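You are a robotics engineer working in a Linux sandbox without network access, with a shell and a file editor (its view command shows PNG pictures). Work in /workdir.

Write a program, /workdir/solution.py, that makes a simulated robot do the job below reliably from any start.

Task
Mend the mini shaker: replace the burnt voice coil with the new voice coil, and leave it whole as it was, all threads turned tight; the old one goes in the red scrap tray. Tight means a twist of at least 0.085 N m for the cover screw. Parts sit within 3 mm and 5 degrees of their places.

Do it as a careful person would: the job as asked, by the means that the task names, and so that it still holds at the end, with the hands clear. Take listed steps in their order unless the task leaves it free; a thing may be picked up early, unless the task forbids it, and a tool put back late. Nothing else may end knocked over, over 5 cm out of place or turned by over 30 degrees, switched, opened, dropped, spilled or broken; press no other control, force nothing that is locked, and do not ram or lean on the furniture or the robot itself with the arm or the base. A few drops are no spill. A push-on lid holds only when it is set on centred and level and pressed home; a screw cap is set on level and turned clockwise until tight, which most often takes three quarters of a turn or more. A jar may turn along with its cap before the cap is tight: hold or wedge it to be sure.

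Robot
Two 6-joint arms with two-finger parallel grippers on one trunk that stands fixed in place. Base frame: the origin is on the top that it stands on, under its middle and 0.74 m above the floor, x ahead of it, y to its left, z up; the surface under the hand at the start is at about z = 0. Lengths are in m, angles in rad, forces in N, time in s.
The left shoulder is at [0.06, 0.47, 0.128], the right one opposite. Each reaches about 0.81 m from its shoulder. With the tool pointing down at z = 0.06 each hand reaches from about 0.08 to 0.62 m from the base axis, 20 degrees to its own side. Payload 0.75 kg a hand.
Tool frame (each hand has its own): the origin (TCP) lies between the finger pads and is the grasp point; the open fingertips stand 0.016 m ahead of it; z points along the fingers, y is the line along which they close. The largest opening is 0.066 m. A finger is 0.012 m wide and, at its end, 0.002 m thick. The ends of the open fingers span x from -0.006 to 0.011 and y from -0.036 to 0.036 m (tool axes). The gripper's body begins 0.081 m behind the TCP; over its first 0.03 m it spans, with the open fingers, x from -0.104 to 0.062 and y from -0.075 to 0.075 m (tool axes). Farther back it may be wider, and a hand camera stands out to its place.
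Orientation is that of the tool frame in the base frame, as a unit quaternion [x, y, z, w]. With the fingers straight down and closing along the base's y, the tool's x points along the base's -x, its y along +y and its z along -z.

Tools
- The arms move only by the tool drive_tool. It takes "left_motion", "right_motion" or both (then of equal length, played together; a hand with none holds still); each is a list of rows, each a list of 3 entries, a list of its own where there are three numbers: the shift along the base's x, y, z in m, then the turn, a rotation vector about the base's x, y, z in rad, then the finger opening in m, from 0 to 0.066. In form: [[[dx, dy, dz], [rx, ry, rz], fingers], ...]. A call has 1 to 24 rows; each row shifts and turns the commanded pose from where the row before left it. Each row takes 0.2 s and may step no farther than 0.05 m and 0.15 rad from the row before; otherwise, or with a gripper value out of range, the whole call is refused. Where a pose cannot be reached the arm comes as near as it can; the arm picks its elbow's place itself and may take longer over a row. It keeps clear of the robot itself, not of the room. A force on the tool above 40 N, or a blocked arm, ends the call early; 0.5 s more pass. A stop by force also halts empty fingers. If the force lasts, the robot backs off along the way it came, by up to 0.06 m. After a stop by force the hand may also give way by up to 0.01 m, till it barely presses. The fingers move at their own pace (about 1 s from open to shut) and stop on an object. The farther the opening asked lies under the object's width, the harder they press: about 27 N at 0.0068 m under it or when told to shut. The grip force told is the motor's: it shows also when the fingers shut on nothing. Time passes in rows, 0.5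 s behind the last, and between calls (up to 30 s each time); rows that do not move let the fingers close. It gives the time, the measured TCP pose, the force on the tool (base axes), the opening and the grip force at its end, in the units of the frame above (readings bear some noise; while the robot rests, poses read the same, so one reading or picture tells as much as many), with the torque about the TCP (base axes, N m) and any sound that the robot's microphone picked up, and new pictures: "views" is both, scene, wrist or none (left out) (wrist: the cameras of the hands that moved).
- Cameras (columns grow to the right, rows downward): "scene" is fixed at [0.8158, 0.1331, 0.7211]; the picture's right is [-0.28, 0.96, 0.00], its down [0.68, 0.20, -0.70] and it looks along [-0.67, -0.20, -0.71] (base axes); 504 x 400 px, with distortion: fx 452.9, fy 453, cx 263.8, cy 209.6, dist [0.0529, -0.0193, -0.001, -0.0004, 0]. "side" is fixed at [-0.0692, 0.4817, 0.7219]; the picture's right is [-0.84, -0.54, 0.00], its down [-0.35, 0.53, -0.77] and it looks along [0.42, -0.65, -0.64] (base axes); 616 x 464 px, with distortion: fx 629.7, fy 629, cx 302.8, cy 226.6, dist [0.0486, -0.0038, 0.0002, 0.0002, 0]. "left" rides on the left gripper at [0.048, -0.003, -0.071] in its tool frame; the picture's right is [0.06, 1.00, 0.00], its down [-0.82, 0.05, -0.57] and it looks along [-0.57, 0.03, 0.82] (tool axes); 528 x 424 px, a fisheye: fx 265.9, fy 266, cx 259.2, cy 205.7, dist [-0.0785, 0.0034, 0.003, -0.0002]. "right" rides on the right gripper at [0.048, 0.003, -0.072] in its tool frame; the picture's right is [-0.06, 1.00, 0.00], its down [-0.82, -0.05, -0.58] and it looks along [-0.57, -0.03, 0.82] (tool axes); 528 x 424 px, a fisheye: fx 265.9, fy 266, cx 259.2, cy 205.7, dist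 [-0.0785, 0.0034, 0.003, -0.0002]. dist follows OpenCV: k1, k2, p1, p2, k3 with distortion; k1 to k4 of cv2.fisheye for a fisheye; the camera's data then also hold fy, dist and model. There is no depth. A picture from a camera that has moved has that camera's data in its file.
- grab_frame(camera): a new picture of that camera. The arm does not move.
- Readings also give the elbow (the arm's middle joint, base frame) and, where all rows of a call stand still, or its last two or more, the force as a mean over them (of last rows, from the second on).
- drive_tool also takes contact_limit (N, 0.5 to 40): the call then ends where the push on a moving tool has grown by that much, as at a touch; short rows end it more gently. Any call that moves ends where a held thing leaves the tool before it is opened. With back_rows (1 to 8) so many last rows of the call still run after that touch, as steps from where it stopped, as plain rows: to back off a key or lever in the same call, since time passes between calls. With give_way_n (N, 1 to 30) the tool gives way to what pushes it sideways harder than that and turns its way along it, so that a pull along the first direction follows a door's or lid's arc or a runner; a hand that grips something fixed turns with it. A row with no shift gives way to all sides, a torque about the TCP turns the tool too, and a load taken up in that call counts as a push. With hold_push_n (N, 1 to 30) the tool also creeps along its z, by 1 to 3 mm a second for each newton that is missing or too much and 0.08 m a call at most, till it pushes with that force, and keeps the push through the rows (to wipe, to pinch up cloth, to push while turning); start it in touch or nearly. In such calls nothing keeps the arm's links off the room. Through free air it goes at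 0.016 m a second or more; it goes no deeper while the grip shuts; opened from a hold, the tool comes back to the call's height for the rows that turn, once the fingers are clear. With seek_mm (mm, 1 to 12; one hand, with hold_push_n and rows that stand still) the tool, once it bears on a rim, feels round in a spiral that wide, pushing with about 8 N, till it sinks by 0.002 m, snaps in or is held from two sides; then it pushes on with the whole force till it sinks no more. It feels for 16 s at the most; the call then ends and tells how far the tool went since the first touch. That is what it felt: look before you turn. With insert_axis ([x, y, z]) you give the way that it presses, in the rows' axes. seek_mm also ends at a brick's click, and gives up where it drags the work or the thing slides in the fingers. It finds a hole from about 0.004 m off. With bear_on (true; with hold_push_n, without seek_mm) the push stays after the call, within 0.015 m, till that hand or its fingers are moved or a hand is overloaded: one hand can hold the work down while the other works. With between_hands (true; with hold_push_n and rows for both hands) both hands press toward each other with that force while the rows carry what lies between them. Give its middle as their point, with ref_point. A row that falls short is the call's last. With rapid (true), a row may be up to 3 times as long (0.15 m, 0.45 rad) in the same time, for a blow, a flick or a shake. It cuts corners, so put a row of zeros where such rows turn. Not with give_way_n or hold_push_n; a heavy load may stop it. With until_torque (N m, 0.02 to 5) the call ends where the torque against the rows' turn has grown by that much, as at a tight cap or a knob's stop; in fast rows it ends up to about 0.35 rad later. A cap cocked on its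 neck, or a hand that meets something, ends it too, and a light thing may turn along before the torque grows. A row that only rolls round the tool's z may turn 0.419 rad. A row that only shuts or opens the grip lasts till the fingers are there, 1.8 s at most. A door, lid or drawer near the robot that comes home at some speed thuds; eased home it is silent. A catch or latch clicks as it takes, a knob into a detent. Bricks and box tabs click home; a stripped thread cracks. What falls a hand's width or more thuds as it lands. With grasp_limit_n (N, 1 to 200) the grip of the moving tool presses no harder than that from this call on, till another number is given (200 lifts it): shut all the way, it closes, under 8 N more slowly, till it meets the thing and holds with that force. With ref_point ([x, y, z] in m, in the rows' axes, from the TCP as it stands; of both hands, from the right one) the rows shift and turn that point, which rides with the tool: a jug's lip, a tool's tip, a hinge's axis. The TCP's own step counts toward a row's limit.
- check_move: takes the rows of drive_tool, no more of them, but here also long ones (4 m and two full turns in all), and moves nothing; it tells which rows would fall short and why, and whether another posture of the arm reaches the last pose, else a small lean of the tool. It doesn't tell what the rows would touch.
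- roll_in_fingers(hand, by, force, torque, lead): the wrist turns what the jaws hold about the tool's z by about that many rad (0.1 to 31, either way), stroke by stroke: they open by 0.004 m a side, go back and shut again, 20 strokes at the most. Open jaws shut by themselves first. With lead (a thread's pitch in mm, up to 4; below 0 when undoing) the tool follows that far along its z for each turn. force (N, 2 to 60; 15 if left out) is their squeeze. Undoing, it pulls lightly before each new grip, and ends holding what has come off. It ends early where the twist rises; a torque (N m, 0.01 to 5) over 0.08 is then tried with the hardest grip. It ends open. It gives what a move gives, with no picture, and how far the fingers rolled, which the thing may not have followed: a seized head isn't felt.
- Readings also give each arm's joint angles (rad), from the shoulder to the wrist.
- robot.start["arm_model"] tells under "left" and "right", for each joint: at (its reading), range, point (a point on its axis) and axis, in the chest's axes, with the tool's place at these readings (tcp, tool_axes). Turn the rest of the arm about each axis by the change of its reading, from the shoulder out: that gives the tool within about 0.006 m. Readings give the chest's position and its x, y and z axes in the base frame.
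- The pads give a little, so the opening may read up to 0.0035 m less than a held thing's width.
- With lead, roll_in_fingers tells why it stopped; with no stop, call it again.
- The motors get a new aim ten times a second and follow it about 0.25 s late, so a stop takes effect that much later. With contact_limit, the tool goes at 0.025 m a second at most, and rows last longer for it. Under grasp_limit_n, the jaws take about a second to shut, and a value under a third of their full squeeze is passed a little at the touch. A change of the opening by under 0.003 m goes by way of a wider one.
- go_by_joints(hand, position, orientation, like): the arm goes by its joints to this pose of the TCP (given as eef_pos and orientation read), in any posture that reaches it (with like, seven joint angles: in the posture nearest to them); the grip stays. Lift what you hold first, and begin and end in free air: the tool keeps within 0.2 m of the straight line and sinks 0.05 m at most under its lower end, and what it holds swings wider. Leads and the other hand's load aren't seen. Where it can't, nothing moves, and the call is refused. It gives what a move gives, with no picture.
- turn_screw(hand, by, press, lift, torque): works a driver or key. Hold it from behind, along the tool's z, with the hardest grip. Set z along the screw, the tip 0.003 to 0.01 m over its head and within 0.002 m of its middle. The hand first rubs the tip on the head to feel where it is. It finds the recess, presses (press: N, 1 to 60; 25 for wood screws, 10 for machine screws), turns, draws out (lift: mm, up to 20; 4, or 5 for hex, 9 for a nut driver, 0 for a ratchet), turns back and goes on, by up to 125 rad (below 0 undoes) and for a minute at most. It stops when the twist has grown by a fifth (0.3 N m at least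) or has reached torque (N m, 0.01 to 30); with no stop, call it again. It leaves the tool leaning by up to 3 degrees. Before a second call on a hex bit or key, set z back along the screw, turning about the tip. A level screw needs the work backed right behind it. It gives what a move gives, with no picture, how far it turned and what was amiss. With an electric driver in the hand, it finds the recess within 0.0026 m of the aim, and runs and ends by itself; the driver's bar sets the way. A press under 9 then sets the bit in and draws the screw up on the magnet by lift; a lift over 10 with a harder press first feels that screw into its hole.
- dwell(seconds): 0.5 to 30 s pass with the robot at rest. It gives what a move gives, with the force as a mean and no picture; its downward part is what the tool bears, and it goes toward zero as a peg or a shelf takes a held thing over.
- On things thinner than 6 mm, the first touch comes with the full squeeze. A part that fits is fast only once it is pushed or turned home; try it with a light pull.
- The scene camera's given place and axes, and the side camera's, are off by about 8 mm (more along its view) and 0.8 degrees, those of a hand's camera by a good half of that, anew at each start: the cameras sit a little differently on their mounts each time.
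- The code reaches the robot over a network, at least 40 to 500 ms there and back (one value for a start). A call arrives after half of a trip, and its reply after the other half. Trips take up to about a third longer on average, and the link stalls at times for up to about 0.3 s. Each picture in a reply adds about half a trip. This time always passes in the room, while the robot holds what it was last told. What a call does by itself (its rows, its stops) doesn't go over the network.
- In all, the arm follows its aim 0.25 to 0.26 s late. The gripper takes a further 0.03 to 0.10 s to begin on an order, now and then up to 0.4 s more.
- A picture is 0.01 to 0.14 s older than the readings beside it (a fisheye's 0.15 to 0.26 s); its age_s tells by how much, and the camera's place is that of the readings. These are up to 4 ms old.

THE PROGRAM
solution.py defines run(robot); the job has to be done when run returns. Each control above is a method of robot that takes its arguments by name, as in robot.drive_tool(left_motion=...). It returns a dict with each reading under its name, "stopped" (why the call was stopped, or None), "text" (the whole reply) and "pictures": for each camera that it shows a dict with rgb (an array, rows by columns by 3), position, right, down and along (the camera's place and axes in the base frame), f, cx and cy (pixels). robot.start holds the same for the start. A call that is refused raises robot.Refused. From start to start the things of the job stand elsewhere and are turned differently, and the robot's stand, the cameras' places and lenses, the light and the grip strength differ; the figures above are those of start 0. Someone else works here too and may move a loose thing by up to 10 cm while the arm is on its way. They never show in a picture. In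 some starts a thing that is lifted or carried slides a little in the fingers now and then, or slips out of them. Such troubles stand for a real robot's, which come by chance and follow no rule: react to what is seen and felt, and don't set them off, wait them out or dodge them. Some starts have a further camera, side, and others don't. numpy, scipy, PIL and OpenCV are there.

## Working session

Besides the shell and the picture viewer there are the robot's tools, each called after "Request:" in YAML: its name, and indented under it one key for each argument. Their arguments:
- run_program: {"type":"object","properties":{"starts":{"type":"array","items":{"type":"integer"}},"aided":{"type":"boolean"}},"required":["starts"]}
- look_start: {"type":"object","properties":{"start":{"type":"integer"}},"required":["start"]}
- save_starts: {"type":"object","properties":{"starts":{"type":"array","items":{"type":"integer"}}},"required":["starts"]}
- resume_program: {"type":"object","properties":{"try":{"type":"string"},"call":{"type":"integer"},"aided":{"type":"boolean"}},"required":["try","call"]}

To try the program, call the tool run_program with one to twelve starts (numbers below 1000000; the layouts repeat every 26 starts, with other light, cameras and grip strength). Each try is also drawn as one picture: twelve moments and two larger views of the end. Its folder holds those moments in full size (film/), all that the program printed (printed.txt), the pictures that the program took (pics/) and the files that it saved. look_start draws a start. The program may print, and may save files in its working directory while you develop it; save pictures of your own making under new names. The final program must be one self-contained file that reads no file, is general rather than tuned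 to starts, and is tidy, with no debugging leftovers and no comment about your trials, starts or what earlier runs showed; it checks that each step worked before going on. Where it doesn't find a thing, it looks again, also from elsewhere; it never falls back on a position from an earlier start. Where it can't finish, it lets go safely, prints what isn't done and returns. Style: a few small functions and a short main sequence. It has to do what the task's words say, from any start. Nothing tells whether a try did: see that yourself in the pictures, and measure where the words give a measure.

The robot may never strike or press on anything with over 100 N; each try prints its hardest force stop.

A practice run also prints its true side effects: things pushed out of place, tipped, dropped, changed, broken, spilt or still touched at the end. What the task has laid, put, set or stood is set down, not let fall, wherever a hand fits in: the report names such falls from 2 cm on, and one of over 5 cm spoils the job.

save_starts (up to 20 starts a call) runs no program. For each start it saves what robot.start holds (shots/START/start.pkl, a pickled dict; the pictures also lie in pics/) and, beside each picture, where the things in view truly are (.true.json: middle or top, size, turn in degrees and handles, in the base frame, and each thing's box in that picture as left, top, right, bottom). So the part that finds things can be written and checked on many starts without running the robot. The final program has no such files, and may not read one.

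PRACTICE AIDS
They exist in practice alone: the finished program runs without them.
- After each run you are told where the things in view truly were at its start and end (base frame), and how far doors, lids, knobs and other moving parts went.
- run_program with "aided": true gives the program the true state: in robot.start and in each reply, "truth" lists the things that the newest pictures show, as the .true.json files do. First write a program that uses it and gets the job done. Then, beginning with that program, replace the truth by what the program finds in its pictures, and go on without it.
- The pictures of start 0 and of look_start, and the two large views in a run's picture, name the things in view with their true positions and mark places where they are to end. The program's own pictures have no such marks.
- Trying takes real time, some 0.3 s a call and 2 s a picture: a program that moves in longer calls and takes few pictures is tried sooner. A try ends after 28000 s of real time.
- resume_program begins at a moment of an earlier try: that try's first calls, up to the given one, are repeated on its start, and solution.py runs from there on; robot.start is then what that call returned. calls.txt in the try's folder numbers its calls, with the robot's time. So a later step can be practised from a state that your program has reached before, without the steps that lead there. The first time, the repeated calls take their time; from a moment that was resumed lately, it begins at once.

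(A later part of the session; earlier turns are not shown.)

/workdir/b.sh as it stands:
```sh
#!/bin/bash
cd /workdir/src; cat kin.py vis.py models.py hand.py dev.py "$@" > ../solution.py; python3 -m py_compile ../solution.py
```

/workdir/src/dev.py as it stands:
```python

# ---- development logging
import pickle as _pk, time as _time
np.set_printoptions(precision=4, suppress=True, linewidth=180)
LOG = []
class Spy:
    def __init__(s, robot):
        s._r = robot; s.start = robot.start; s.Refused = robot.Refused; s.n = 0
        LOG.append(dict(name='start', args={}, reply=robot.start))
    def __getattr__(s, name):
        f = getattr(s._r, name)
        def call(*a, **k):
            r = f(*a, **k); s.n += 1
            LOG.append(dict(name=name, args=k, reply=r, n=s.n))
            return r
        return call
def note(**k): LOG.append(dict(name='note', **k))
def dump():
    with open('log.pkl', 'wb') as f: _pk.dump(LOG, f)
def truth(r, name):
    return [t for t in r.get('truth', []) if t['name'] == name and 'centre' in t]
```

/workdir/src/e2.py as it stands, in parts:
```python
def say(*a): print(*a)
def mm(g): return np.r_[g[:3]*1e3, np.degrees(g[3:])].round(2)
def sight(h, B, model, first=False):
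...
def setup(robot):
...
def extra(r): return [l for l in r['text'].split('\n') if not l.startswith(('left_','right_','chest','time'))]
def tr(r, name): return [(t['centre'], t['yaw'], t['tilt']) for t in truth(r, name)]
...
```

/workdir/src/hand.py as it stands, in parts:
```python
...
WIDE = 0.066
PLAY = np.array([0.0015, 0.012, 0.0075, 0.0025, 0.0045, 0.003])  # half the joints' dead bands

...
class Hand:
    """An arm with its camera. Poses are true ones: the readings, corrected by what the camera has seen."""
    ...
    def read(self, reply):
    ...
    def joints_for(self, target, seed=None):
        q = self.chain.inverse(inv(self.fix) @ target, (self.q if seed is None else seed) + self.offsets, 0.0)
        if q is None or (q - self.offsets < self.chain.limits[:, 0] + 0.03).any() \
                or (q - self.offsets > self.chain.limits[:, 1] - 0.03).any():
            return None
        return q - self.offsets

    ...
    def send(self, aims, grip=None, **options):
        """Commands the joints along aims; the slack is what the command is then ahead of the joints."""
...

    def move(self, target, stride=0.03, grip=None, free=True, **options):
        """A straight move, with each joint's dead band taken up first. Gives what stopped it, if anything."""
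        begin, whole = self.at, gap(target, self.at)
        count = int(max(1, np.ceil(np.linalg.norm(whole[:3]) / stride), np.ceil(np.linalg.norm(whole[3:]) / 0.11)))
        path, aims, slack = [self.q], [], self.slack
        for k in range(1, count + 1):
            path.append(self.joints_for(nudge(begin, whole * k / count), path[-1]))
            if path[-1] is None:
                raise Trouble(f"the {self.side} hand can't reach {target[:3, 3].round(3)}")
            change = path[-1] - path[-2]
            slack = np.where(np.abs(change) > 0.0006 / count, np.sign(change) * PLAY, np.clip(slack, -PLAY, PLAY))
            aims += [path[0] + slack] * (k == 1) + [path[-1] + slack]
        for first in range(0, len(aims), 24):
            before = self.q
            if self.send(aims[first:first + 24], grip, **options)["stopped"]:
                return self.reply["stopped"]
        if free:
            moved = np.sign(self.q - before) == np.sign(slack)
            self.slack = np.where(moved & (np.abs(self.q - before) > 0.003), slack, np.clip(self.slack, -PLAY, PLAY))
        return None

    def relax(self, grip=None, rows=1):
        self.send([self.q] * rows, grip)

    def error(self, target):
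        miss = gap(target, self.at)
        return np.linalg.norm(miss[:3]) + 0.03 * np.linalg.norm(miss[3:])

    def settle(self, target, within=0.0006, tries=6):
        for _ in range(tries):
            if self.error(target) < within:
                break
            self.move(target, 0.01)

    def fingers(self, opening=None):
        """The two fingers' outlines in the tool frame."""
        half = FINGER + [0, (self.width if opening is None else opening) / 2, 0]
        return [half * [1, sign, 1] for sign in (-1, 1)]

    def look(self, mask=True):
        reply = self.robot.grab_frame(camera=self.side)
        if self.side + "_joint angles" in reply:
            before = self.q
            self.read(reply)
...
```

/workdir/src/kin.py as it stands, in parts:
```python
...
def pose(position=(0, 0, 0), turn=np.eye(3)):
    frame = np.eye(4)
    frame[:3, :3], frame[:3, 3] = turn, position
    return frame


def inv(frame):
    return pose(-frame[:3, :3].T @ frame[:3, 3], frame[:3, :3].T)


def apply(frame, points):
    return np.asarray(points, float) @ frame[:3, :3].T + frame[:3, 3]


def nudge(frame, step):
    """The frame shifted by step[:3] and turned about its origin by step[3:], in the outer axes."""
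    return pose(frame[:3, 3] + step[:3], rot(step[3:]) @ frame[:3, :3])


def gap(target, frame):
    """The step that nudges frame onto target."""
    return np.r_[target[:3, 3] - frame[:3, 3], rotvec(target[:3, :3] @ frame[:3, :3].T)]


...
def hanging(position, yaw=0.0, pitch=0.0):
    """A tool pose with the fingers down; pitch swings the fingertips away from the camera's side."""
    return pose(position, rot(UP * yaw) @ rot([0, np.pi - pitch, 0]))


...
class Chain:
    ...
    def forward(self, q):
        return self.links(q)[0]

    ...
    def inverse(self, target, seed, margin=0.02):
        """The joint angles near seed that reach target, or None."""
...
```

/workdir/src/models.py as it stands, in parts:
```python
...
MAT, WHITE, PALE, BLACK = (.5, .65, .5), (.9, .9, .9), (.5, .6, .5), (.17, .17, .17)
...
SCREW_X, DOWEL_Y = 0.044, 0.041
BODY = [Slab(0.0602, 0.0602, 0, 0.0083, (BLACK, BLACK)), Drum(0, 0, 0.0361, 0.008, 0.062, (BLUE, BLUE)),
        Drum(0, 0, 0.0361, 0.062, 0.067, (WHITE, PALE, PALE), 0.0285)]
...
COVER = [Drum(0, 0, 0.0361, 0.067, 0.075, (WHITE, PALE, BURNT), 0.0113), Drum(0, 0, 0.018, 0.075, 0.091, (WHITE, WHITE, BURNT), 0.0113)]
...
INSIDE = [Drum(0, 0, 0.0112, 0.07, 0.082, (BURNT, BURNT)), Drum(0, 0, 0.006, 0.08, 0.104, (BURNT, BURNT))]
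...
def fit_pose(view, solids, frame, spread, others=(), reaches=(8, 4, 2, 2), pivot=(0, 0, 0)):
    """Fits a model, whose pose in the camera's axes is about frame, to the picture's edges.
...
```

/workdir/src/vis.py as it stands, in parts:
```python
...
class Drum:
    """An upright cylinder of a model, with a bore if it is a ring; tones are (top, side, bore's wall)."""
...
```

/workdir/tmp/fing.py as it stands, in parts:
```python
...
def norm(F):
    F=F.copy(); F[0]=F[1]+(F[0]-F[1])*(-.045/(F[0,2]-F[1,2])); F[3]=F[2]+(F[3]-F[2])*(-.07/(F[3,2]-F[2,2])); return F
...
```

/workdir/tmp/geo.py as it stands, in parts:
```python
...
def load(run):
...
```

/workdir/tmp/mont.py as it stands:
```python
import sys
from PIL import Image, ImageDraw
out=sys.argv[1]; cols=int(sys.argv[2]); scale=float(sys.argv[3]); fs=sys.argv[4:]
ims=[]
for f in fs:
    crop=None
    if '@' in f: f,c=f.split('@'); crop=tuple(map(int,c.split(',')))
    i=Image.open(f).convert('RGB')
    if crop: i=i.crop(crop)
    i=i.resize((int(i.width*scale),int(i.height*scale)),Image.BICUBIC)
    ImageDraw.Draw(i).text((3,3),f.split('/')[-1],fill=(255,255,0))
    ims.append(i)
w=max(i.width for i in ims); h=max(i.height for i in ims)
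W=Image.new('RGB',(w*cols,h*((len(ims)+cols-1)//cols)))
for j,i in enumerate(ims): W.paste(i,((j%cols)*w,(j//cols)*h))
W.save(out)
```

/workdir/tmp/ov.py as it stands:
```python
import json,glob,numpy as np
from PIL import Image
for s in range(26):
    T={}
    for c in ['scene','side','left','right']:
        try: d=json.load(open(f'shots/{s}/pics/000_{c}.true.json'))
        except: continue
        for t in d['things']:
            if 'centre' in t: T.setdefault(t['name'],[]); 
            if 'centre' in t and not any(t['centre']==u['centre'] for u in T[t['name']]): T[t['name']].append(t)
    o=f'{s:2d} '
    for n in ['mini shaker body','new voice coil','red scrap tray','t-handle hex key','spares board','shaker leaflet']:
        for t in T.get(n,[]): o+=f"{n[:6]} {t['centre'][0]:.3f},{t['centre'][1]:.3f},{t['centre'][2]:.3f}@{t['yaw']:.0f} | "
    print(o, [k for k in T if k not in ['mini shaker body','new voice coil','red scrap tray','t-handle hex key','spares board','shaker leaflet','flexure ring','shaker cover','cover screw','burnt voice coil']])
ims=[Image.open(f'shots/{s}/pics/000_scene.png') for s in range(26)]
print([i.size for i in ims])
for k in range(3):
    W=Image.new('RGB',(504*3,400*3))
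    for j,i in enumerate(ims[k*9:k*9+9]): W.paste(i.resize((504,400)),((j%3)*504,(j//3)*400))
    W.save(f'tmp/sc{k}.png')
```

```bash
cd /workdir; R=runs/005_start4; python3 tmp/mont.py tmp/a.png 3 1 $R/mask.png $(ls $R/pics/*right.png | tail -4 | head -3) $R/film/1[01]*; cat > src/e3.py <<'E'
def run(robot):
    robot = Spy(robot)
    try:
        a = Hand(robot,'right')
        T = hanging([.3,-.15,.16], .9)
        r = a.read(robot.go_by_joints(hand='right', position=T[:3,3].tolist(), orientation=Rotation.from_matrix(T[:3,:3]).as_quat().tolist())); print(extra(r), r['time'])
        q0 = a.chain.inverse(T, a.q); print('lag', (q0-a.q)*1e3)
        cur = q0.copy(); sg = np.array([1,1,-1,1,1,1.])
        def to(c, n=1):
            nonlocal cur
            s = gap(a.chain.forward(c), a.chain.forward(cur)); cur = c
            r = a.read(robot.drive_tool(right_motion=[[s[:3].tolist(), s[3:].tolist(), .066]]+[[[0,0,0],[0,0,0],.066]]*(n-1)))
            note(t=r['time'], c=(c-q0)*sg, q=(a.q-q0)*sg, raw=(np.array(r['right_joint angles'])[a.chain.used]-q0)*sg)
        for k in list(range(0,40,2))+[40]*6+list(range(40,-10,-2))+[-10]*6: to(q0+sg*k*1e-3)
        for k in (30,30,30,30,18,18,18,-20,-20,-20,-20,-8,-8,-8): to(q0+sg*k*1e-3)
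        for k in (30,30,30,18,18,-20,-20,-20): to(q0+sg*k*1e-3, 15)
    finally: dump()
E
sed -n '/^def say/,/^def run/p' src/e2.py | head -n -1 > src/ex.py; ./b.sh ex.py e3.py
```

```text
(no output)
```

View /workdir/tmp/a.png

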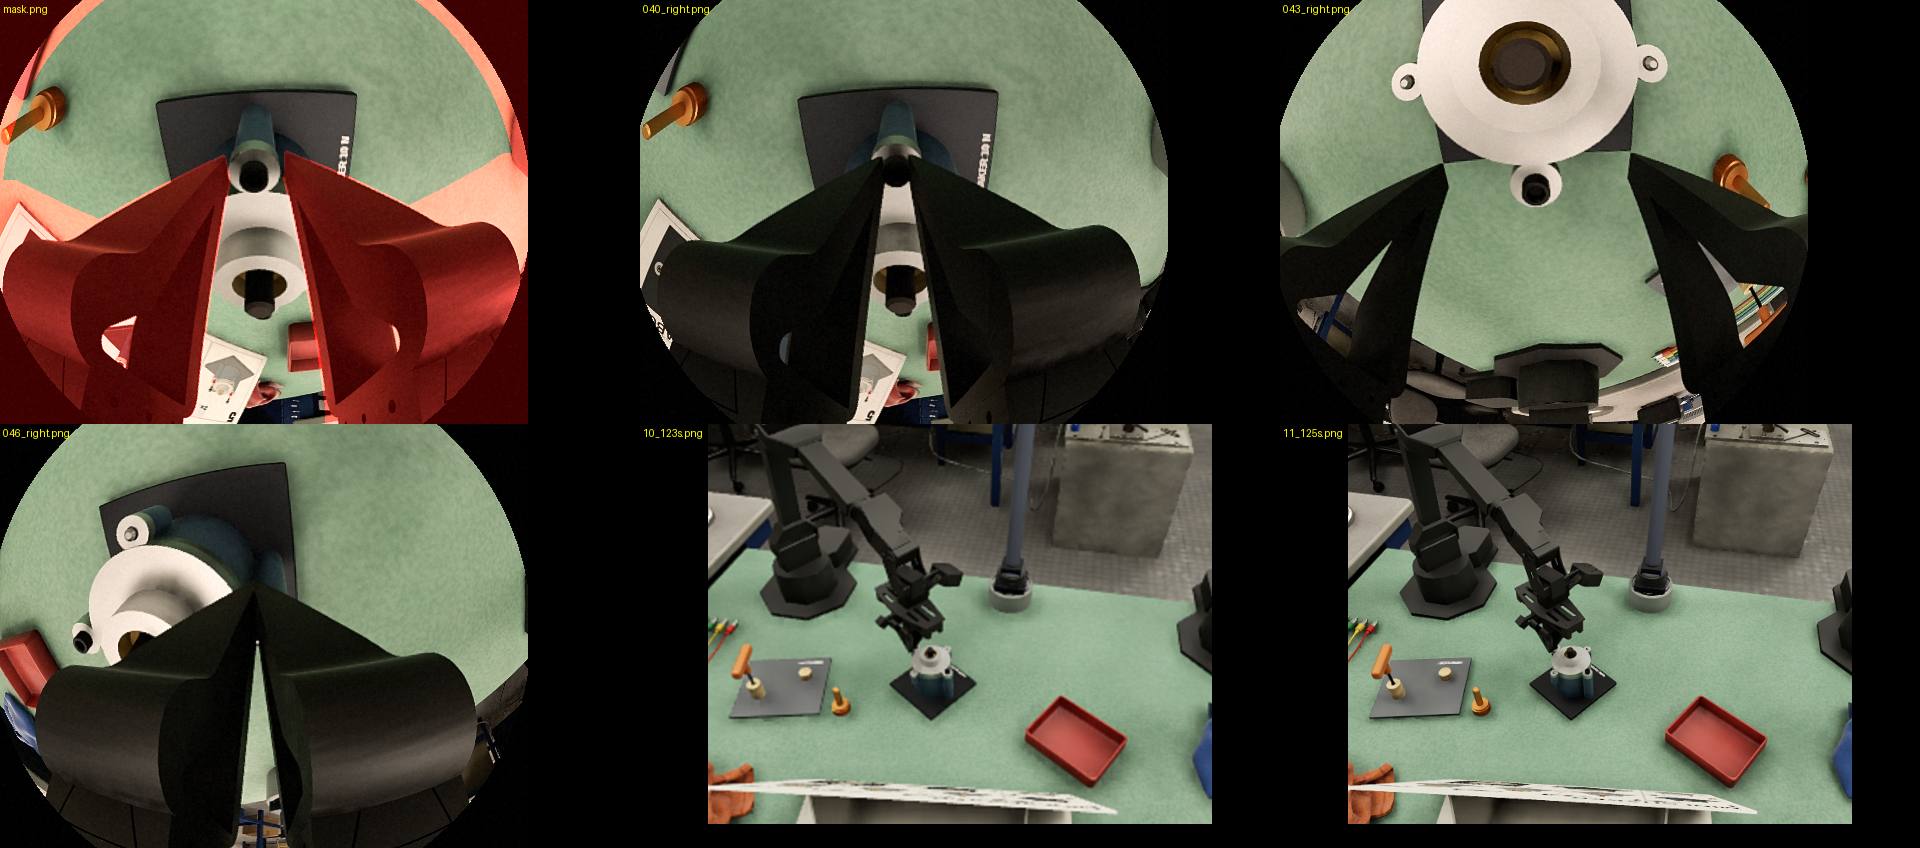

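Request:
run_program:
  starts: [4,7]

```text
start 4: the program ran to its end; ended at 86 s after 80 calls; force stops 0; side effects: none; picture: runs/006_start4/film.png
truly, at the start (base frame, m): mini shaker body middle [0.286, -0.109, 0.038], turned -123.0 degrees; new voice coil middle [0.375, -0.261, 0.031], turned -23.0 degrees; flexure ring middle [0.286, -0.109, 0.072], turned -123.0 degrees; shaker cover middle [0.286, -0.109, 0.079], turned -123.0 degrees; cover screw middle [0.31, -0.072, 0.07], turned -123.0 degrees; cover screw middle [0.262, -0.146, 0.07], turned -123.0 degrees; burnt voice coil middle [0.286, -0.109, 0.074], turned -123.0 degrees; red scrap tray top [0.365, 0.165, 0.004], turned -121.0 degrees; red scrap tray middle [0.365, 0.165, 0.015], turned -121.0 degrees; t-handle hex key middle [0.376, -0.424, 0.059], turned 14.0 degrees; spares board middle [0.347, -0.39, 0.02], turned -76.0 degrees; shaker leaflet middle [0.587, -0.033, 0.133], turned -82.0 degrees; orange t-shirt middle [0.621, -0.427, 0.03], its own corners (two of the hem, then the upper outer ends) [[0.589, -0.438, 0.009], [0.614, -0.445, 0.001], [0.679, -0.513, 0.001], [0.594, -0.327, 0.002]], the middle of its top edge [0.664, -0.41, 0.002], 22% lying open; red shop towel middle [0.62, 0.306, 0.023], its own corners [[0.692, 0.294, 0.011], [0.677, 0.224, 0.001], [0.648, 0.249, 0.02], [0.576, 0.405, 0.001]], 21% lying open; blue shop towel middle [0.35, 0.438, 0.016], its own corners [[0.361, 0.476, 0.001], [0.429, 0.432, 0.019], [0.403, 0.453, 0.019], [0.229, 0.484, 0.001]], 29% lying open; red lead middle [0.462, -0.571, 0.003]
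truly, at the end (base frame, m): mini shaker body middle [0.286, -0.109, 0.038], turned -123.0 degrees; new voice coil middle [0.375, -0.261, 0.031], turned -23.0 degrees; flexure ring middle [0.286, -0.109, 0.072], turned -123.0 degrees; shaker cover middle [0.286, -0.109, 0.079], turned -123.0 degrees; cover screw middle [0.31, -0.072, 0.07], turned -123.0 degrees; cover screw middle [0.262, -0.146, 0.07], turned -123.0 degrees; burnt voice coil middle [0.286, -0.109, 0.074], turned -123.0 degrees; red scrap tray top [0.365, 0.165, 0.004], turned -121.0 degrees; red scrap tray middle [0.365, 0.165, 0.015], turned -121.0 degrees; spares board middle [0.347, -0.39, 0.02], turned -76.0 degrees; t-handle hex key middle [0.376, -0.424, 0.059], turned 14.0 degrees; shaker leaflet middle [0.587, -0.033, 0.133], turned -82.0 degrees; red shop towel middle [0.62, 0.306, 0.023], its own corners [[0.692, 0.294, 0.011], [0.677, 0.224, 0.001], [0.648, 0.249, 0.02], [0.576, 0.405, 0.001]], 21% lying open; blue shop towel middle [0.35, 0.438, 0.016], its own corners [[0.361, 0.476, 0.001], [0.429, 0.432, 0.019], [0.403, 0.453, 0.019], [0.229, 0.484, 0.001]], 29% lying open; orange t-shirt middle [0.621, -0.427, 0.03], its own corners (two of the hem, then the upper outer ends) [[0.589, -0.438, 0.009], [0.614, -0.445, 0.001], [0.679, -0.513, 0.001], [0.594, -0.327, 0.002]], the middle of its top edge [0.664, -0.41, 0.002], 22% lying open; red plug middle [0.219, -0.572, 0.007], turned 90.0 degrees
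[] 1.3
lag [ 0.5081 -3.5892 -3.0568 -0.017  -1.6201 -3.5179]

start 7: the program ran to its end; ended at 85 s after 80 calls; force stops 0; side effects: none; picture: runs/006_start7/film.png
truly, at the start (base frame, m): mini shaker body middle [0.301, -0.003, 0.038], turned -78.0 degrees; new voice coil middle [0.2, -0.236, 0.031], turned -80.0 degrees; flexure ring middle [0.301, -0.003, 0.072], turned -78.0 degrees; shaker cover middle [0.301, -0.003, 0.079], turned -78.0 degrees; cover screw middle [0.291, 0.04, 0.07], turned -78.0 degrees; cover screw middle [0.31, -0.046, 0.07], turned -78.0 degrees; burnt voice coil middle [0.301, -0.003, 0.074], turned -78.0 degrees; red scrap tray top [0.306, 0.339, 0.004], turned -85.0 degrees; red scrap tray middle [0.306, 0.339, 0.015], turned -85.0 degrees; shaker leaflet middle [0.556, 0.027, 0.133], turned -87.0 degrees; t-handle hex key middle [0.353, -0.298, 0.059], turned -2.0 degrees; spares board middle [0.335, -0.257, 0.02], turned -92.0 degrees; red shop towel middle [0.57, 0.406, 0.023], its own corners [[0.642, 0.394, 0.011], [0.627, 0.324, 0.001], [0.599, 0.349, 0.02], [0.526, 0.505, 0.001]], 21% lying open; blue shop towel middle [0.3, 0.538, 0.016], its own corners [[0.311, 0.576, 0.001], [0.379, 0.533, 0.019], [0.353, 0.553, 0.019], [0.179, 0.584, 0.001]], 29% lying open; orange t-shirt middle [0.571, -0.327, 0.03], its own corners (two of the hem, then the upper outer ends) [[0.539, -0.338, 0.009], [0.565, -0.345, 0.001], [0.629, -0.413, 0.001], [0.544, -0.227, 0.002]], the middle of its top edge [0.614, -0.31, 0.002], 22% lying open
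truly, at the end (base frame, m): mini shaker body middle [0.301, -0.003, 0.038], turned -78.0 degrees; new voice coil middle [0.2, -0.236, 0.031], turned -80.0 degrees; flexure ring middle [0.301, -0.003, 0.072], turned -78.0 degrees; shaker cover middle [0.301, -0.003, 0.079], turned -78.0 degrees; cover screw middle [0.291, 0.04, 0.07], turned -78.0 degrees; cover screw middle [0.31, -0.046, 0.07], turned -78.0 degrees; burnt voice coil middle [0.301, -0.003, 0.074], turned -78.0 degrees; red scrap tray top [0.306, 0.339, 0.004], turned -85.0 degrees; t-handle hex key middle [0.353, -0.298, 0.059], turned -2.0 degrees; spares board middle [0.335, -0.257, 0.02], turned -92.0 degrees; red scrap tray middle [0.306, 0.339, 0.015], turned -85.0 degrees; shaker leaflet middle [0.556, 0.027, 0.133], turned -87.0 degrees; orange t-shirt middle [0.571, -0.327, 0.03], its own corners (two of the hem, then the upper outer ends) [[0.539, -0.338, 0.009], [0.565, -0.345, 0.001], [0.629, -0.413, 0.001], [0.544, -0.227, 0.002]], the middle of its top edge [0.614, -0.31, 0.002], 22% lying open; red shop towel middle [0.57, 0.406, 0.023], its own corners [[0.642, 0.394, 0.011], [0.627, 0.324, 0.001], [0.599, 0.349, 0.02], [0.526, 0.505, 0.001]], 21% lying open; red lead middle [0.412, -0.471, 0.003]; red plug middle [0.169, -0.472, 0.007], turned 90.0 degrees
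[] 1.9
lag [ -1.7933 -32.7976   6.6777  -0.1101 -10.5665  -1.2853]
```

```bash
cd /workdir; python3 -c "import matplotlib" 2>&1; cat > tmp/pl.py <<'E'
import pickle,sys,numpy as np,cv2
W=np.full((900,1560,3),255,np.uint8)
for k,run in enumerate(sys.argv[1:]):
    L=[e for e in pickle.load(open(run+'/log.pkl','rb')) if e['name']=='note']
    t=np.array([e['t'] for e in L]); c=np.array([e['c'] for e in L])*1e3; q=np.array([e['q'] for e in L])*1e3
    for j in range(6):
        x0,y0=k*780,j*150
        P=lambda t,v:(int(x0+t*8.8),int(y0+100-v*2))
        for g in (-20,0,20,40): cv2.line(W,P(0,g),P(86,g),(225,225,225))
        for i in range(len(t)-1): cv2.line(W,P(t[i],c[i,j]),P(t[i+1],c[i+1,j]),(255,120,0))
        for i in range(len(t)): cv2.circle(W,P(t[i],q[i,j]),2,(0,0,255),-1)
    print(np.round(np.array([e['raw'] for e in L])[:26,[0,1,2,3,4]].T*1e3).astype(int))
cv2.imwrite('tmp/a.png',W)
E
python3 tmp/pl.py runs/006_start{4,7}
```

```text
Traceback (most recent call last):
  File "<string>", line 1, in <module>
    import matplotlib
ModuleNotFoundError: No module named 'matplotlib'
[[ 0  0  2  2  5  7 10 14 14 15 21 22 24 26 28 29 29 33 35 35 38 38 40 40
  40 40]
 [ 3  5  8 10 12 15 15 17 19 20 22 22 27 31 31 34 34 34 43 43 43 43 43 43
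  43 43]
 [-3 -5 -5 -5 -3 -3 -1 -1  1  2  2  4  8 13 14 18 18 18 23 25 25 25 27 27
  27 27]
 [ 0  0  2  3  3  5  5  5 16 16 16 16 24 24 24 24 28 28 31 35 35 35 35 35
  35 35]
 [ 2  2  2  2  2  9  9  9 14 15 17 17 22 26 26 29 29 29 38 38 38 38 38 38
  38 38]]
[[ 2  2  2  5  7  8 12 12 15 17 17 21 21 24 26 29 33 33 36 38 43 43 43 43
  43 43]
 [32 32 32 32 30 30 30 30 30 30 30 30 30 30 33 33 33 37 39 42 46 46 46 46
  46 46]
 [ 5  3  3  3  3  3  3  3  3  5  9  9 10 10 17 17 17 19 21 28 28 29 29 29
  29 31]
 [ 0  0  0  0  3  3  3  9 10 12 16 17 19 19 23 24 24 28 28 33 33 33 33 33
  33 33]
 [10 10  8  8  8  8 10 15 15 15 20 20 22 22 29 29 29 32 34 41 41 41 41 41
  41 41]]
```

View /workdir/tmp/a.png

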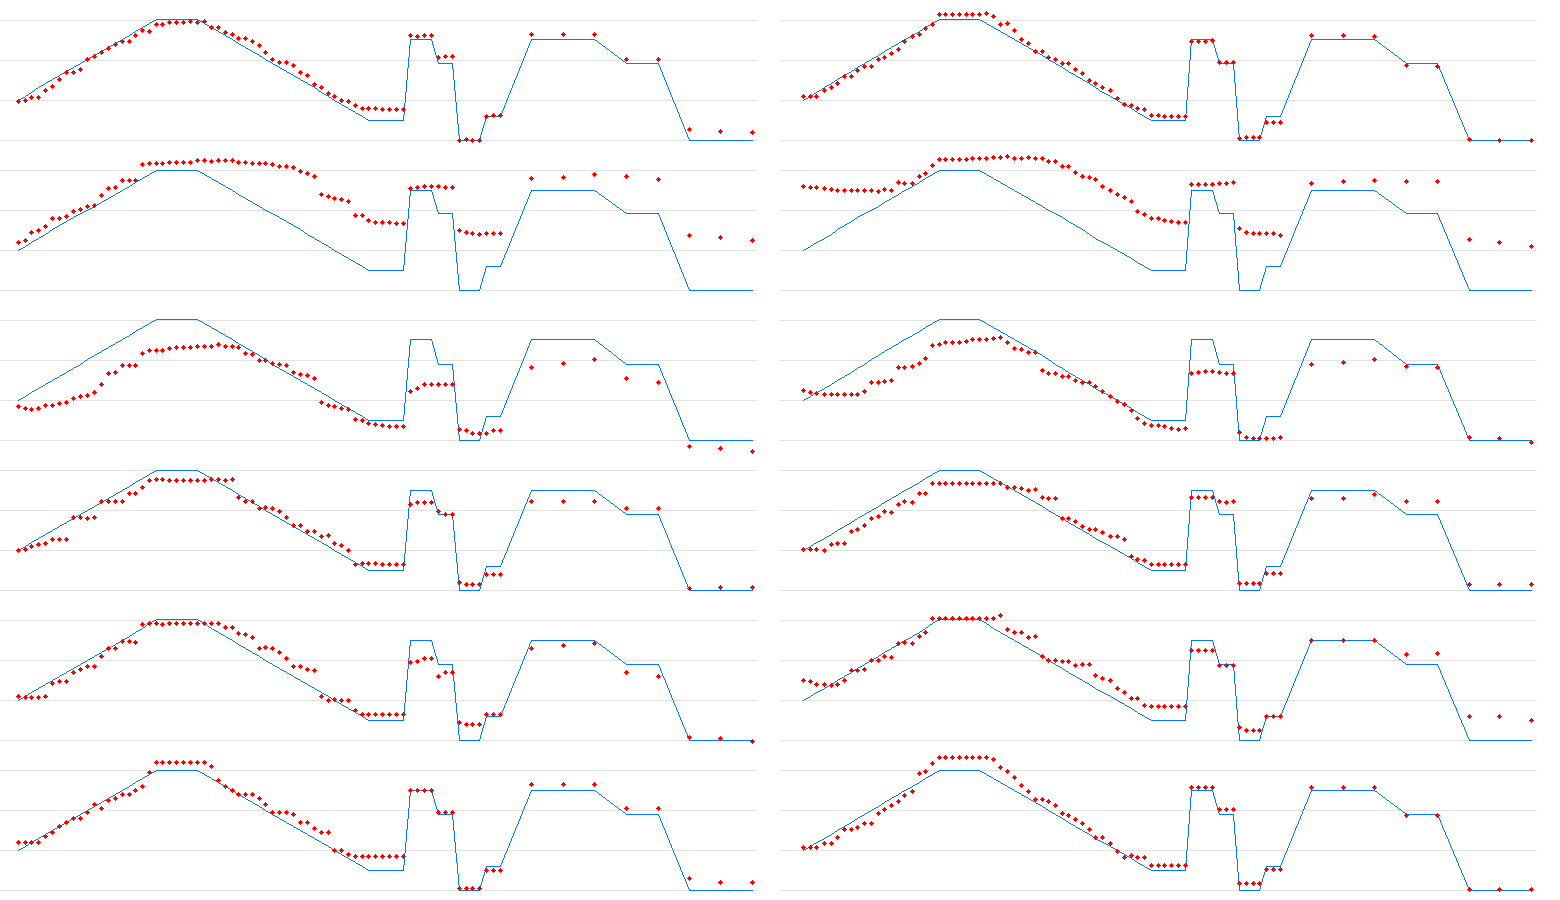

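```bash
cd /workdir; python3 - <<'E'
s=open('src/e3.py').read()
s=s.replace("""right_motion=[[s[:3].tolist(), s[3:].tolist(), .066]]+[[[0,0,0],[0,0,0],.066]]*(n-1)""","""right_motion=[[s[:3].tolist(), s[3:].tolist(), .066],[[0,0,0],[0,0,.04],.066],[[0,0,0],[0,0,-.04],.066]]+[[[0,0,0],[0,0,0],.066]]*(n-1)""")
open('src/e3.py','w').write(s)
E
./b.sh ex.py e3.py; sed -i 's/t\*8.8/t*6/; s/P(86,g)/P(125,g)/' tmp/pl.py
```

```text
(no output)
```

Request:
run_program:
  starts: [4]

```text
start 4: the program ran to its end; ended at 117 s after 80 calls; force stops 0; side effects: none; picture: runs/007_start4/film.png
truly, at the start (base frame, m): mini shaker body middle [0.286, -0.109, 0.038], turned -123.0 degrees; new voice coil middle [0.375, -0.261, 0.031], turned -23.0 degrees; flexure ring middle [0.286, -0.109, 0.072], turned -123.0 degrees; shaker cover middle [0.286, -0.109, 0.079], turned -123.0 degrees; cover screw middle [0.31, -0.072, 0.07], turned -123.0 degrees; cover screw middle [0.262, -0.146, 0.07], turned -123.0 degrees; burnt voice coil middle [0.286, -0.109, 0.074], turned -123.0 degrees; red scrap tray top [0.365, 0.165, 0.004], turned -121.0 degrees; red scrap tray middle [0.365, 0.165, 0.015], turned -121.0 degrees; t-handle hex key middle [0.376, -0.424, 0.059], turned 14.0 degrees; spares board middle [0.347, -0.39, 0.02], turned -76.0 degrees; shaker leaflet middle [0.587, -0.033, 0.133], turned -82.0 degrees; orange t-shirt middle [0.621, -0.427, 0.03], its own corners (two of the hem, then the upper outer ends) [[0.589, -0.438, 0.009], [0.614, -0.445, 0.001], [0.679, -0.513, 0.001], [0.594, -0.327, 0.002]], the middle of its top edge [0.664, -0.41, 0.002], 22% lying open; red shop towel middle [0.62, 0.306, 0.023], its own corners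 [[0.692, 0.294, 0.011], [0.677, 0.224, 0.001], [0.648, 0.249, 0.02], [0.576, 0.405, 0.001]], 21% lying open; blue shop towel middle [0.35, 0.438, 0.016], its own corners [[0.361, 0.476, 0.001], [0.429, 0.432, 0.019], [0.403, 0.453, 0.019], [0.229, 0.484, 0.001]], 29% lying open; red lead middle [0.462, -0.571, 0.003]
truly, at the end (base frame, m): mini shaker body middle [0.286, -0.109, 0.038], turned -123.0 degrees; new voice coil middle [0.375, -0.261, 0.031], turned -23.0 degrees; flexure ring middle [0.286, -0.109, 0.072], turned -123.0 degrees; shaker cover middle [0.286, -0.109, 0.079], turned -123.0 degrees; cover screw middle [0.31, -0.072, 0.07], turned -123.0 degrees; cover screw middle [0.262, -0.146, 0.07], turned -123.0 degrees; burnt voice coil middle [0.286, -0.109, 0.074], turned -123.0 degrees; red scrap tray top [0.365, 0.165, 0.004], turned -121.0 degrees; red scrap tray middle [0.365, 0.165, 0.015], turned -121.0 degrees; spares board middle [0.347, -0.39, 0.02], turned -76.0 degrees; t-handle hex key middle [0.376, -0.424, 0.059], turned 14.0 degrees; shaker leaflet middle [0.587, -0.033, 0.133], turned -82.0 degrees; red shop towel middle [0.62, 0.306, 0.023], its own corners [[0.692, 0.294, 0.011], [0.677, 0.224, 0.001], [0.648, 0.249, 0.02], [0.576, 0.405, 0.001]], 21% lying open; orange t-shirt middle [0.621, -0.427, 0.03], its own corners (two of the hem, then the upper outer ends) [[0.589, -0.438, 0.009], [0.614, -0.445, 0.001], [0.679, -0.513, 0.001], [0.594, -0.327, 0.002]], the middle of its top edge [0.664, -0.41, 0.002], 22% lying open; blue shop towel middle [0.35, 0.438, 0.016], its own corners [[0.361, 0.476, 0.001], [0.429, 0.432, 0.019], [0.403, 0.453, 0.019], [0.229, 0.484, 0.001]], 29% lying open; red plug middle [0.219, -0.572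, 0.007], turned 90.0 degrees
[] 1.3
lag [ 0.5615 -3.5227 -3.1793  0.0091  0.2569 -4.5179]
```

```bash
cd /workdir; python3 tmp/pl.py runs/007_start4; python3 -c "
from PIL import Image
Image.open('tmp/a.png').crop((0,0,780,900)).save('tmp/a.png')"
```

```text
[[ 0  0  3  3  5 10 10 12 14 21 21 21 22 26 28 28 31 33 35 36 38 38 38 40
  40 40]
 [ 5  6  6 12 15 17 19 19 22 22 27 27 31 31 32 32 36 43 43 43 43 46 46 46
  46 46]
 [-6 -6 -6 -6 -5 -3 -1  1  2  4  8  9 11 14 14 14 18 25 25 25 25 28 28 28
  28 28]
 [ 0  3  3  5  9  9 12 16 16 16 19 21 24 23 26 31 33 33 35 37 40 38 40 37
  40 40]
 [-4  0  0  5  7 10 10 14 17 19 21 24 26 28 31 31 31 38 35 38 38 42 40 40
  40 42]]
```

View /workdir/tmp/a.png

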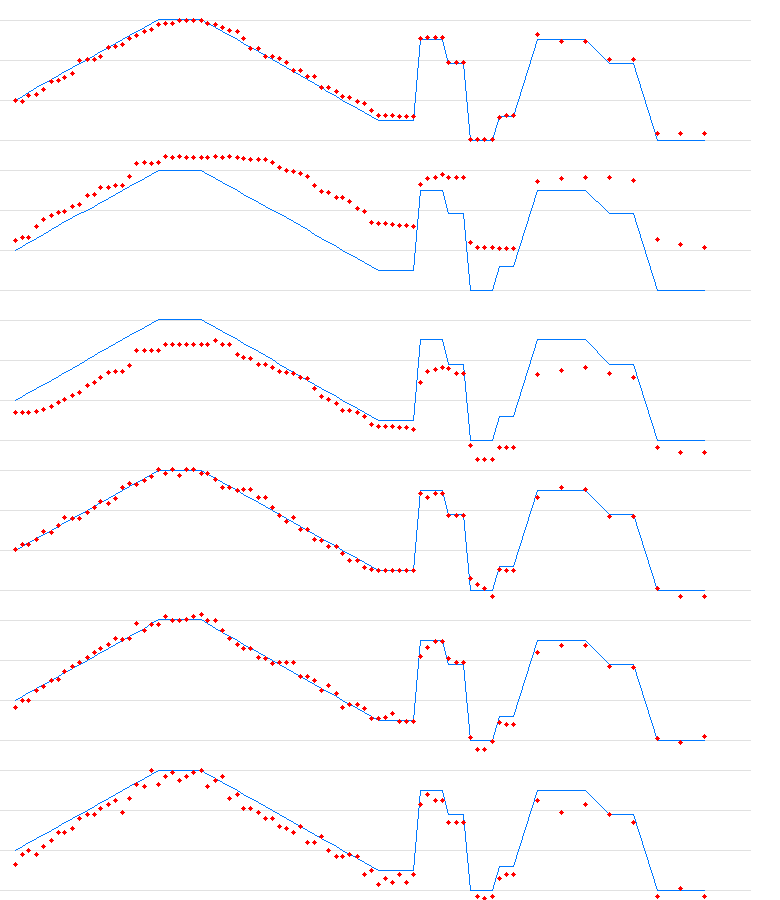

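```bash
cd /workdir; ls src runs
```

```text
runs:
003_start0
004_start1
004_start14
004_start4
005_start4
006_start4
006_start7
007_start4

src:
dev.py
e1.py
e2.py
e3.py
ex.py
hand.py
kin.py
models.py
vis.py
x1.py
```

```bash
cd /workdir; python3 - <<'E'
s=open('src/hand.py').read()
s=s.replace("PLAY = np.array([0.0015, 0.012, 0.0075, 0.0025, 0.0045, 0.003])","ROLL = np.eye(6)[5]\nPLAY = np.array([0.001, 0.0115, 0.006, 0.0, 0.0, 0.0])")
s=s.replace("""        for first in range(0, len(aims), 24):""","""        aims += [aims[-1] + 0.03 * ROLL, aims[-1]] * wiggle
        for first in range(0, len(aims), 24):""")
s=s.replace("free=True, **options","free=True, wiggle=True, **options")
s=s.replace("""            before = self.q
            if self.send""","""            if self.send""")
s=s.replace("moved = np.sign(self.q - before) == np.sign(slack)","before = path[0]\n            moved = np.sign(self.q - before) == np.sign(slack)")
open('src/hand.py','w').write(s)
E
cat > src/e4.py <<'E'
def head(h, v, B, s, z0):
    T = inv(v.frame) @ B
    others = [(BODY+COVER+INSIDE, T)]
    m = [Drum(s*SCREW_X,0,.00478,.075,.0803,(BLACK,BLACK)), Drum(s*SCREW_X,0,.003,.06,.075,(BLACK,BLACK))]
    best = max((fit_pose(v, m, T @ pose([0,0,z]), [.0003,.0003,.003,.001,.001,.001], others, reaches=(3,2), pivot=(s*SCREW_X,0,.078)) for z in (z0, z0+.002)), key=lambda r: r[1])
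    return (inv(T) @ best[0])[:3,3], best[1]
def run(robot):
    robot = Spy(robot)
    try:
        a, o, B, hd = setup(robot); M = BODY+COVER+INSIDE
        S = apply(B, [SCREW_X, 0, 0])
        a.move(hanging(S+[0,0,.135], hd), grip=0.018); sight(a, B, M)
        y0 = hd - 2.0; rise = 0
        T = hanging(S+[0,0,.105], y0); a.move(T); a.settle(T); sight(a, B, M)
        for k in range(11):
            T = hanging(S+[0,0,.0925+rise], y0)
            a.move(T, .005); e=[a.error(T)]
            for j in range(5):
                if a.error(T) < .0005: break
                a.move(T); e.append(a.error(T))
            say('errs', np.round(np.array(e)*1e3,1), mm(gap(a.at, T)))
            a.relax(grip=0.0); w = a.width; t0 = a.reply['right_wrist_torque']
            q = a.q; up = a.joints_for(pose([0,0,.0015]) @ a.at) - q
            sgn = -1 if a.side == 'right' else 1
            a.send([q + (up + sgn*4.0*ROLL)*i/10 + np.sign(up)*PLAY for i in range(1,11)])
            say(k, 'w', w, a.width, mm(gap(a.at, T)), 'F', a.force, t0, a.reply['right_wrist_torque'], extra(a.reply)[1:])
            a.relax(); a.relax(grip=0.018)
            v = sight(a, B, M); d, sh = head(a, v, B, 1, rise); rise = d[2]
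            say('   head', (d*1e3).round(2), round(sh,2), tr(a.reply, 'cover screw'))
            q = a.q; a.send([q - sgn*4.0*ROLL*i/10 for i in range(1,11)])
    finally: dump()
E
./b.sh ex.py e4.py
```

```text
(no output)
```

Request:
run_program:
  starts: [4]
  aided: true

```text
start 4: the program crashed; ended at 33 s after 23 calls; force stops 0; side effects: ms screw1 is still touched; picture: runs/008_start4/film.png
truly, at the start (base frame, m): mini shaker body middle [0.286, -0.109, 0.038], turned -123.0 degrees; new voice coil middle [0.375, -0.261, 0.031], turned -23.0 degrees; flexure ring middle [0.286, -0.109, 0.072], turned -123.0 degrees; shaker cover middle [0.286, -0.109, 0.079], turned -123.0 degrees; cover screw middle [0.31, -0.072, 0.07], turned -123.0 degrees; cover screw middle [0.262, -0.146, 0.07], turned -123.0 degrees; burnt voice coil middle [0.286, -0.109, 0.074], turned -123.0 degrees; red scrap tray top [0.365, 0.165, 0.004], turned -121.0 degrees; red scrap tray middle [0.365, 0.165, 0.015], turned -121.0 degrees; t-handle hex key middle [0.376, -0.424, 0.059], turned 14.0 degrees; spares board middle [0.347, -0.39, 0.02], turned -76.0 degrees; shaker leaflet middle [0.587, -0.033, 0.133], turned -82.0 degrees; orange t-shirt middle [0.621, -0.427, 0.03], its own corners (two of the hem, then the upper outer ends) [[0.589, -0.438, 0.009], [0.614, -0.445, 0.001], [0.679, -0.513, 0.001], [0.594, -0.327, 0.002]], the middle of its top edge [0.664, -0.41, 0.002], 22% lying open; red shop towel middle [0.62, 0.306, 0.023], its own corners [[0.692, 0.294, 0.011], [0.677, 0.224, 0.001], [0.648, 0.249, 0.02], [0.576, 0.405, 0.001]], 21% lying open; blue shop towel middle [0.35, 0.438, 0.016], its own corners [[0.361, 0.476, 0.001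], [0.429, 0.432, 0.019], [0.403, 0.453, 0.019], [0.229, 0.484, 0.001]], 29% lying open; red lead middle [0.462, -0.571, 0.003]
truly, at the end (base frame, m): mini shaker body middle [0.286, -0.109, 0.038], turned -123.0 degrees; new voice coil middle [0.375, -0.261, 0.031], turned -23.0 degrees; flexure ring middle [0.286, -0.109, 0.072], turned -123.0 degrees; shaker cover middle [0.286, -0.109, 0.079], turned -123.0 degrees; cover screw middle [0.31, -0.072, 0.07], turned -123.0 degrees; cover screw middle [0.262, -0.146, 0.07], turned -123.0 degrees; burnt voice coil middle [0.286, -0.109, 0.074], turned -123.0 degrees; red scrap tray top [0.365, 0.165, 0.004], turned -121.0 degrees; blue shop towel middle [0.35, 0.438, 0.016], its own corners [[0.361, 0.476, 0.001], [0.429, 0.432, 0.019], [0.403, 0.453, 0.019], [0.229, 0.484, 0.001]], 29% lying open; spares board middle [0.347, -0.39, 0.02], turned -76.0 degrees; t-handle hex key middle [0.376, -0.424, 0.059], turned 14.0 degrees; shaker leaflet middle [0.587, -0.033, 0.133], turned -82.0 degrees; red scrap tray middle [0.365, 0.165, 0.015], turned -121.0 degrees; red plug middle [0.219, -0.572, 0.007], turned 90.0 degrees
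mount 0.9880952380952381 [-2.96  1.16  5.87  0.23 -0.38 -0.05]
  sight share 0.98 [-0.52 -4.72  1.96  0.73  3.93  1.  ]
  sight share 0.75 [ 0.79 -0.19  0.06 -0.2   0.21 -0.  ]
  sight share 0.82 [-0.23  0.01 -0.19  0.45 -0.47  0.06]
errs [1.1 1.5 2.4 1.8 1.5 3.2] [ 0.68  0.64  2.81  0.34 -0.19 -0.08]
Traceback (most recent call last):
  File "solution.py", line 562, in run
    a.send([q + (up + sgn*4.0*ROLL)*i/10 + np.sign(up)*PLAY for i in range(1,11)])
    ~~~~~~^^^^^^^^^^^^^^^^^^^^^^^^^^^^^^^^^^^^^^^^^^^^^^^^^^^^^^^^^^^^^^^^^^^^^^^^
  File "solution.py", line 396, in send
    reply = self.read(self.robot.drive_tool(**{self.side + "_motion": rows}, **options))
                      ~~~~~~~~~~~~~~~~~~~~~^^^^^^^^^^^^^^^^^^^^^^^^^^^^^^^^^^^^^^^^^^^^
  File "solution.py", line 501, in call
    r = f(*a, **k); s.n += 1
Refused: row 1 steps farther than a row can; nothing moved
```

```bash
cd /workdir; cat $(ls -td runs/* | head -1)/printed.txt | cut -c1-260 | head -32
```

```text
mount 0.9880952380952381 [-2.96  1.16  5.87  0.23 -0.38 -0.05]
  sight share 0.98 [-0.52 -4.72  1.96  0.73  3.93  1.  ]
  sight share 0.75 [ 0.79 -0.19  0.06 -0.2   0.21 -0.  ]
  sight share 0.82 [-0.23  0.01 -0.19  0.45 -0.47  0.06]
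errs [1.1 1.5 2.4 1.8 1.5 3.2] [ 0.68  0.64  2.81  0.34 -0.19 -0.08]
Traceback (most recent call last):
  File "solution.py", line 562, in run
    a.send([q + (up + sgn*4.0*ROLL)*i/10 + np.sign(up)*PLAY for i in range(1,11)])
    ~~~~~~^^^^^^^^^^^^^^^^^^^^^^^^^^^^^^^^^^^^^^^^^^^^^^^^^^^^^^^^^^^^^^^^^^^^^^^^
  File "solution.py", line 396, in send
    reply = self.read(self.robot.drive_tool(**{self.side + "_motion": rows}, **options))
                      ~~~~~~~~~~~~~~~~~~~~~^^^^^^^^^^^^^^^^^^^^^^^^^^^^^^^^^^^^^^^^^^^^
  File "solution.py", line 501, in call
    r = f(*a, **k); s.n += 1
Refused: row 1 steps farther than a row can; nothing moved
```

```bash
cd /workdir; python3 - <<'E'
s=open('src/hand.py').read()
a=s.index("    def relax(self"); b=s.index("    def fingers(self")
s=s[:a]+'''    def relax(self, grip=None, rows=1):
        self.send([self.q] * rows, grip)

    def trim(self, target):
        """Takes out a small sideways miss with the wrist alone, whose joints have next to no dead band."""
        weight = np.array([1, 1, 0.1, 0.02, 0.02, 0.02])
        jacobian = self.chain.jacobian(self.q + self.offsets)[1][:, 3:] * weight[:, None]
        aim = self.q + np.r_[0, 0, 0, np.linalg.lstsq(jacobian, gap(target, self.at) * weight, rcond=None)[0]]
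        self.send([aim, aim + 0.03 * ROLL, aim])
        self.slack[3:] = 0

    def settle(self, target, aside=0.0004, height=0.001, tries=7):
        for _ in range(tries):
            miss = gap(target, self.at)
            if abs(miss[2]) > height or np.hypot(*miss[:2]) > 0.003 or np.linalg.norm(miss[3:]) > 0.02:
                self.move(target, 0.01)
            elif np.hypot(*miss[:2]) > aside or np.abs(self.slack).max() > 0.005:
                self.trim(target)
            else:
                break

'''+s[b:]
open('src/hand.py','w').write(s)
s=open('src/ex.py').read()
s+='''
_send = Hand.send
def _logged(self, aims, grip=None, **k):
    q, sl = self.q.copy(), self.slack.copy(); r = _send(self, aims, grip, **k)
    note(side=self.side, q0=q, slack=sl, aims=np.array(aims), q1=self.q.copy(), at=self.at); return r
Hand.send = _logged
'''
open('src/ex.py','w').write(s)
E
cat > src/e5.py <<'E'
def run(robot):
    robot = Spy(robot); rng = np.random.default_rng(1)
    try:
        a = Hand(robot,'right')
        for c in ([.3,-.15,.14],[.33,-.03,.13]):
            T0 = hanging(c, .9); a.move(T0)
            for k in range(12):
                T = nudge(T0, np.r_[rng.normal(0,.003,2), .012*(k%2), 0,0,0])
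                n=len(LOG); a.move(T, .005); a.settle(T)
                E = [gap(e['at'],T) for e in LOG[n:] if e['name']=='note']
                a.relax(rows=10)
                say(k, ' '.join('%.1f/%+.1f'%(np.hypot(*e[:2])*1e3,e[2]*1e3) for e in E), '| later', mm(gap(a.at,T)))
    finally: dump()
E
./b.sh ex.py e5.py
```

```text
(no output)
```

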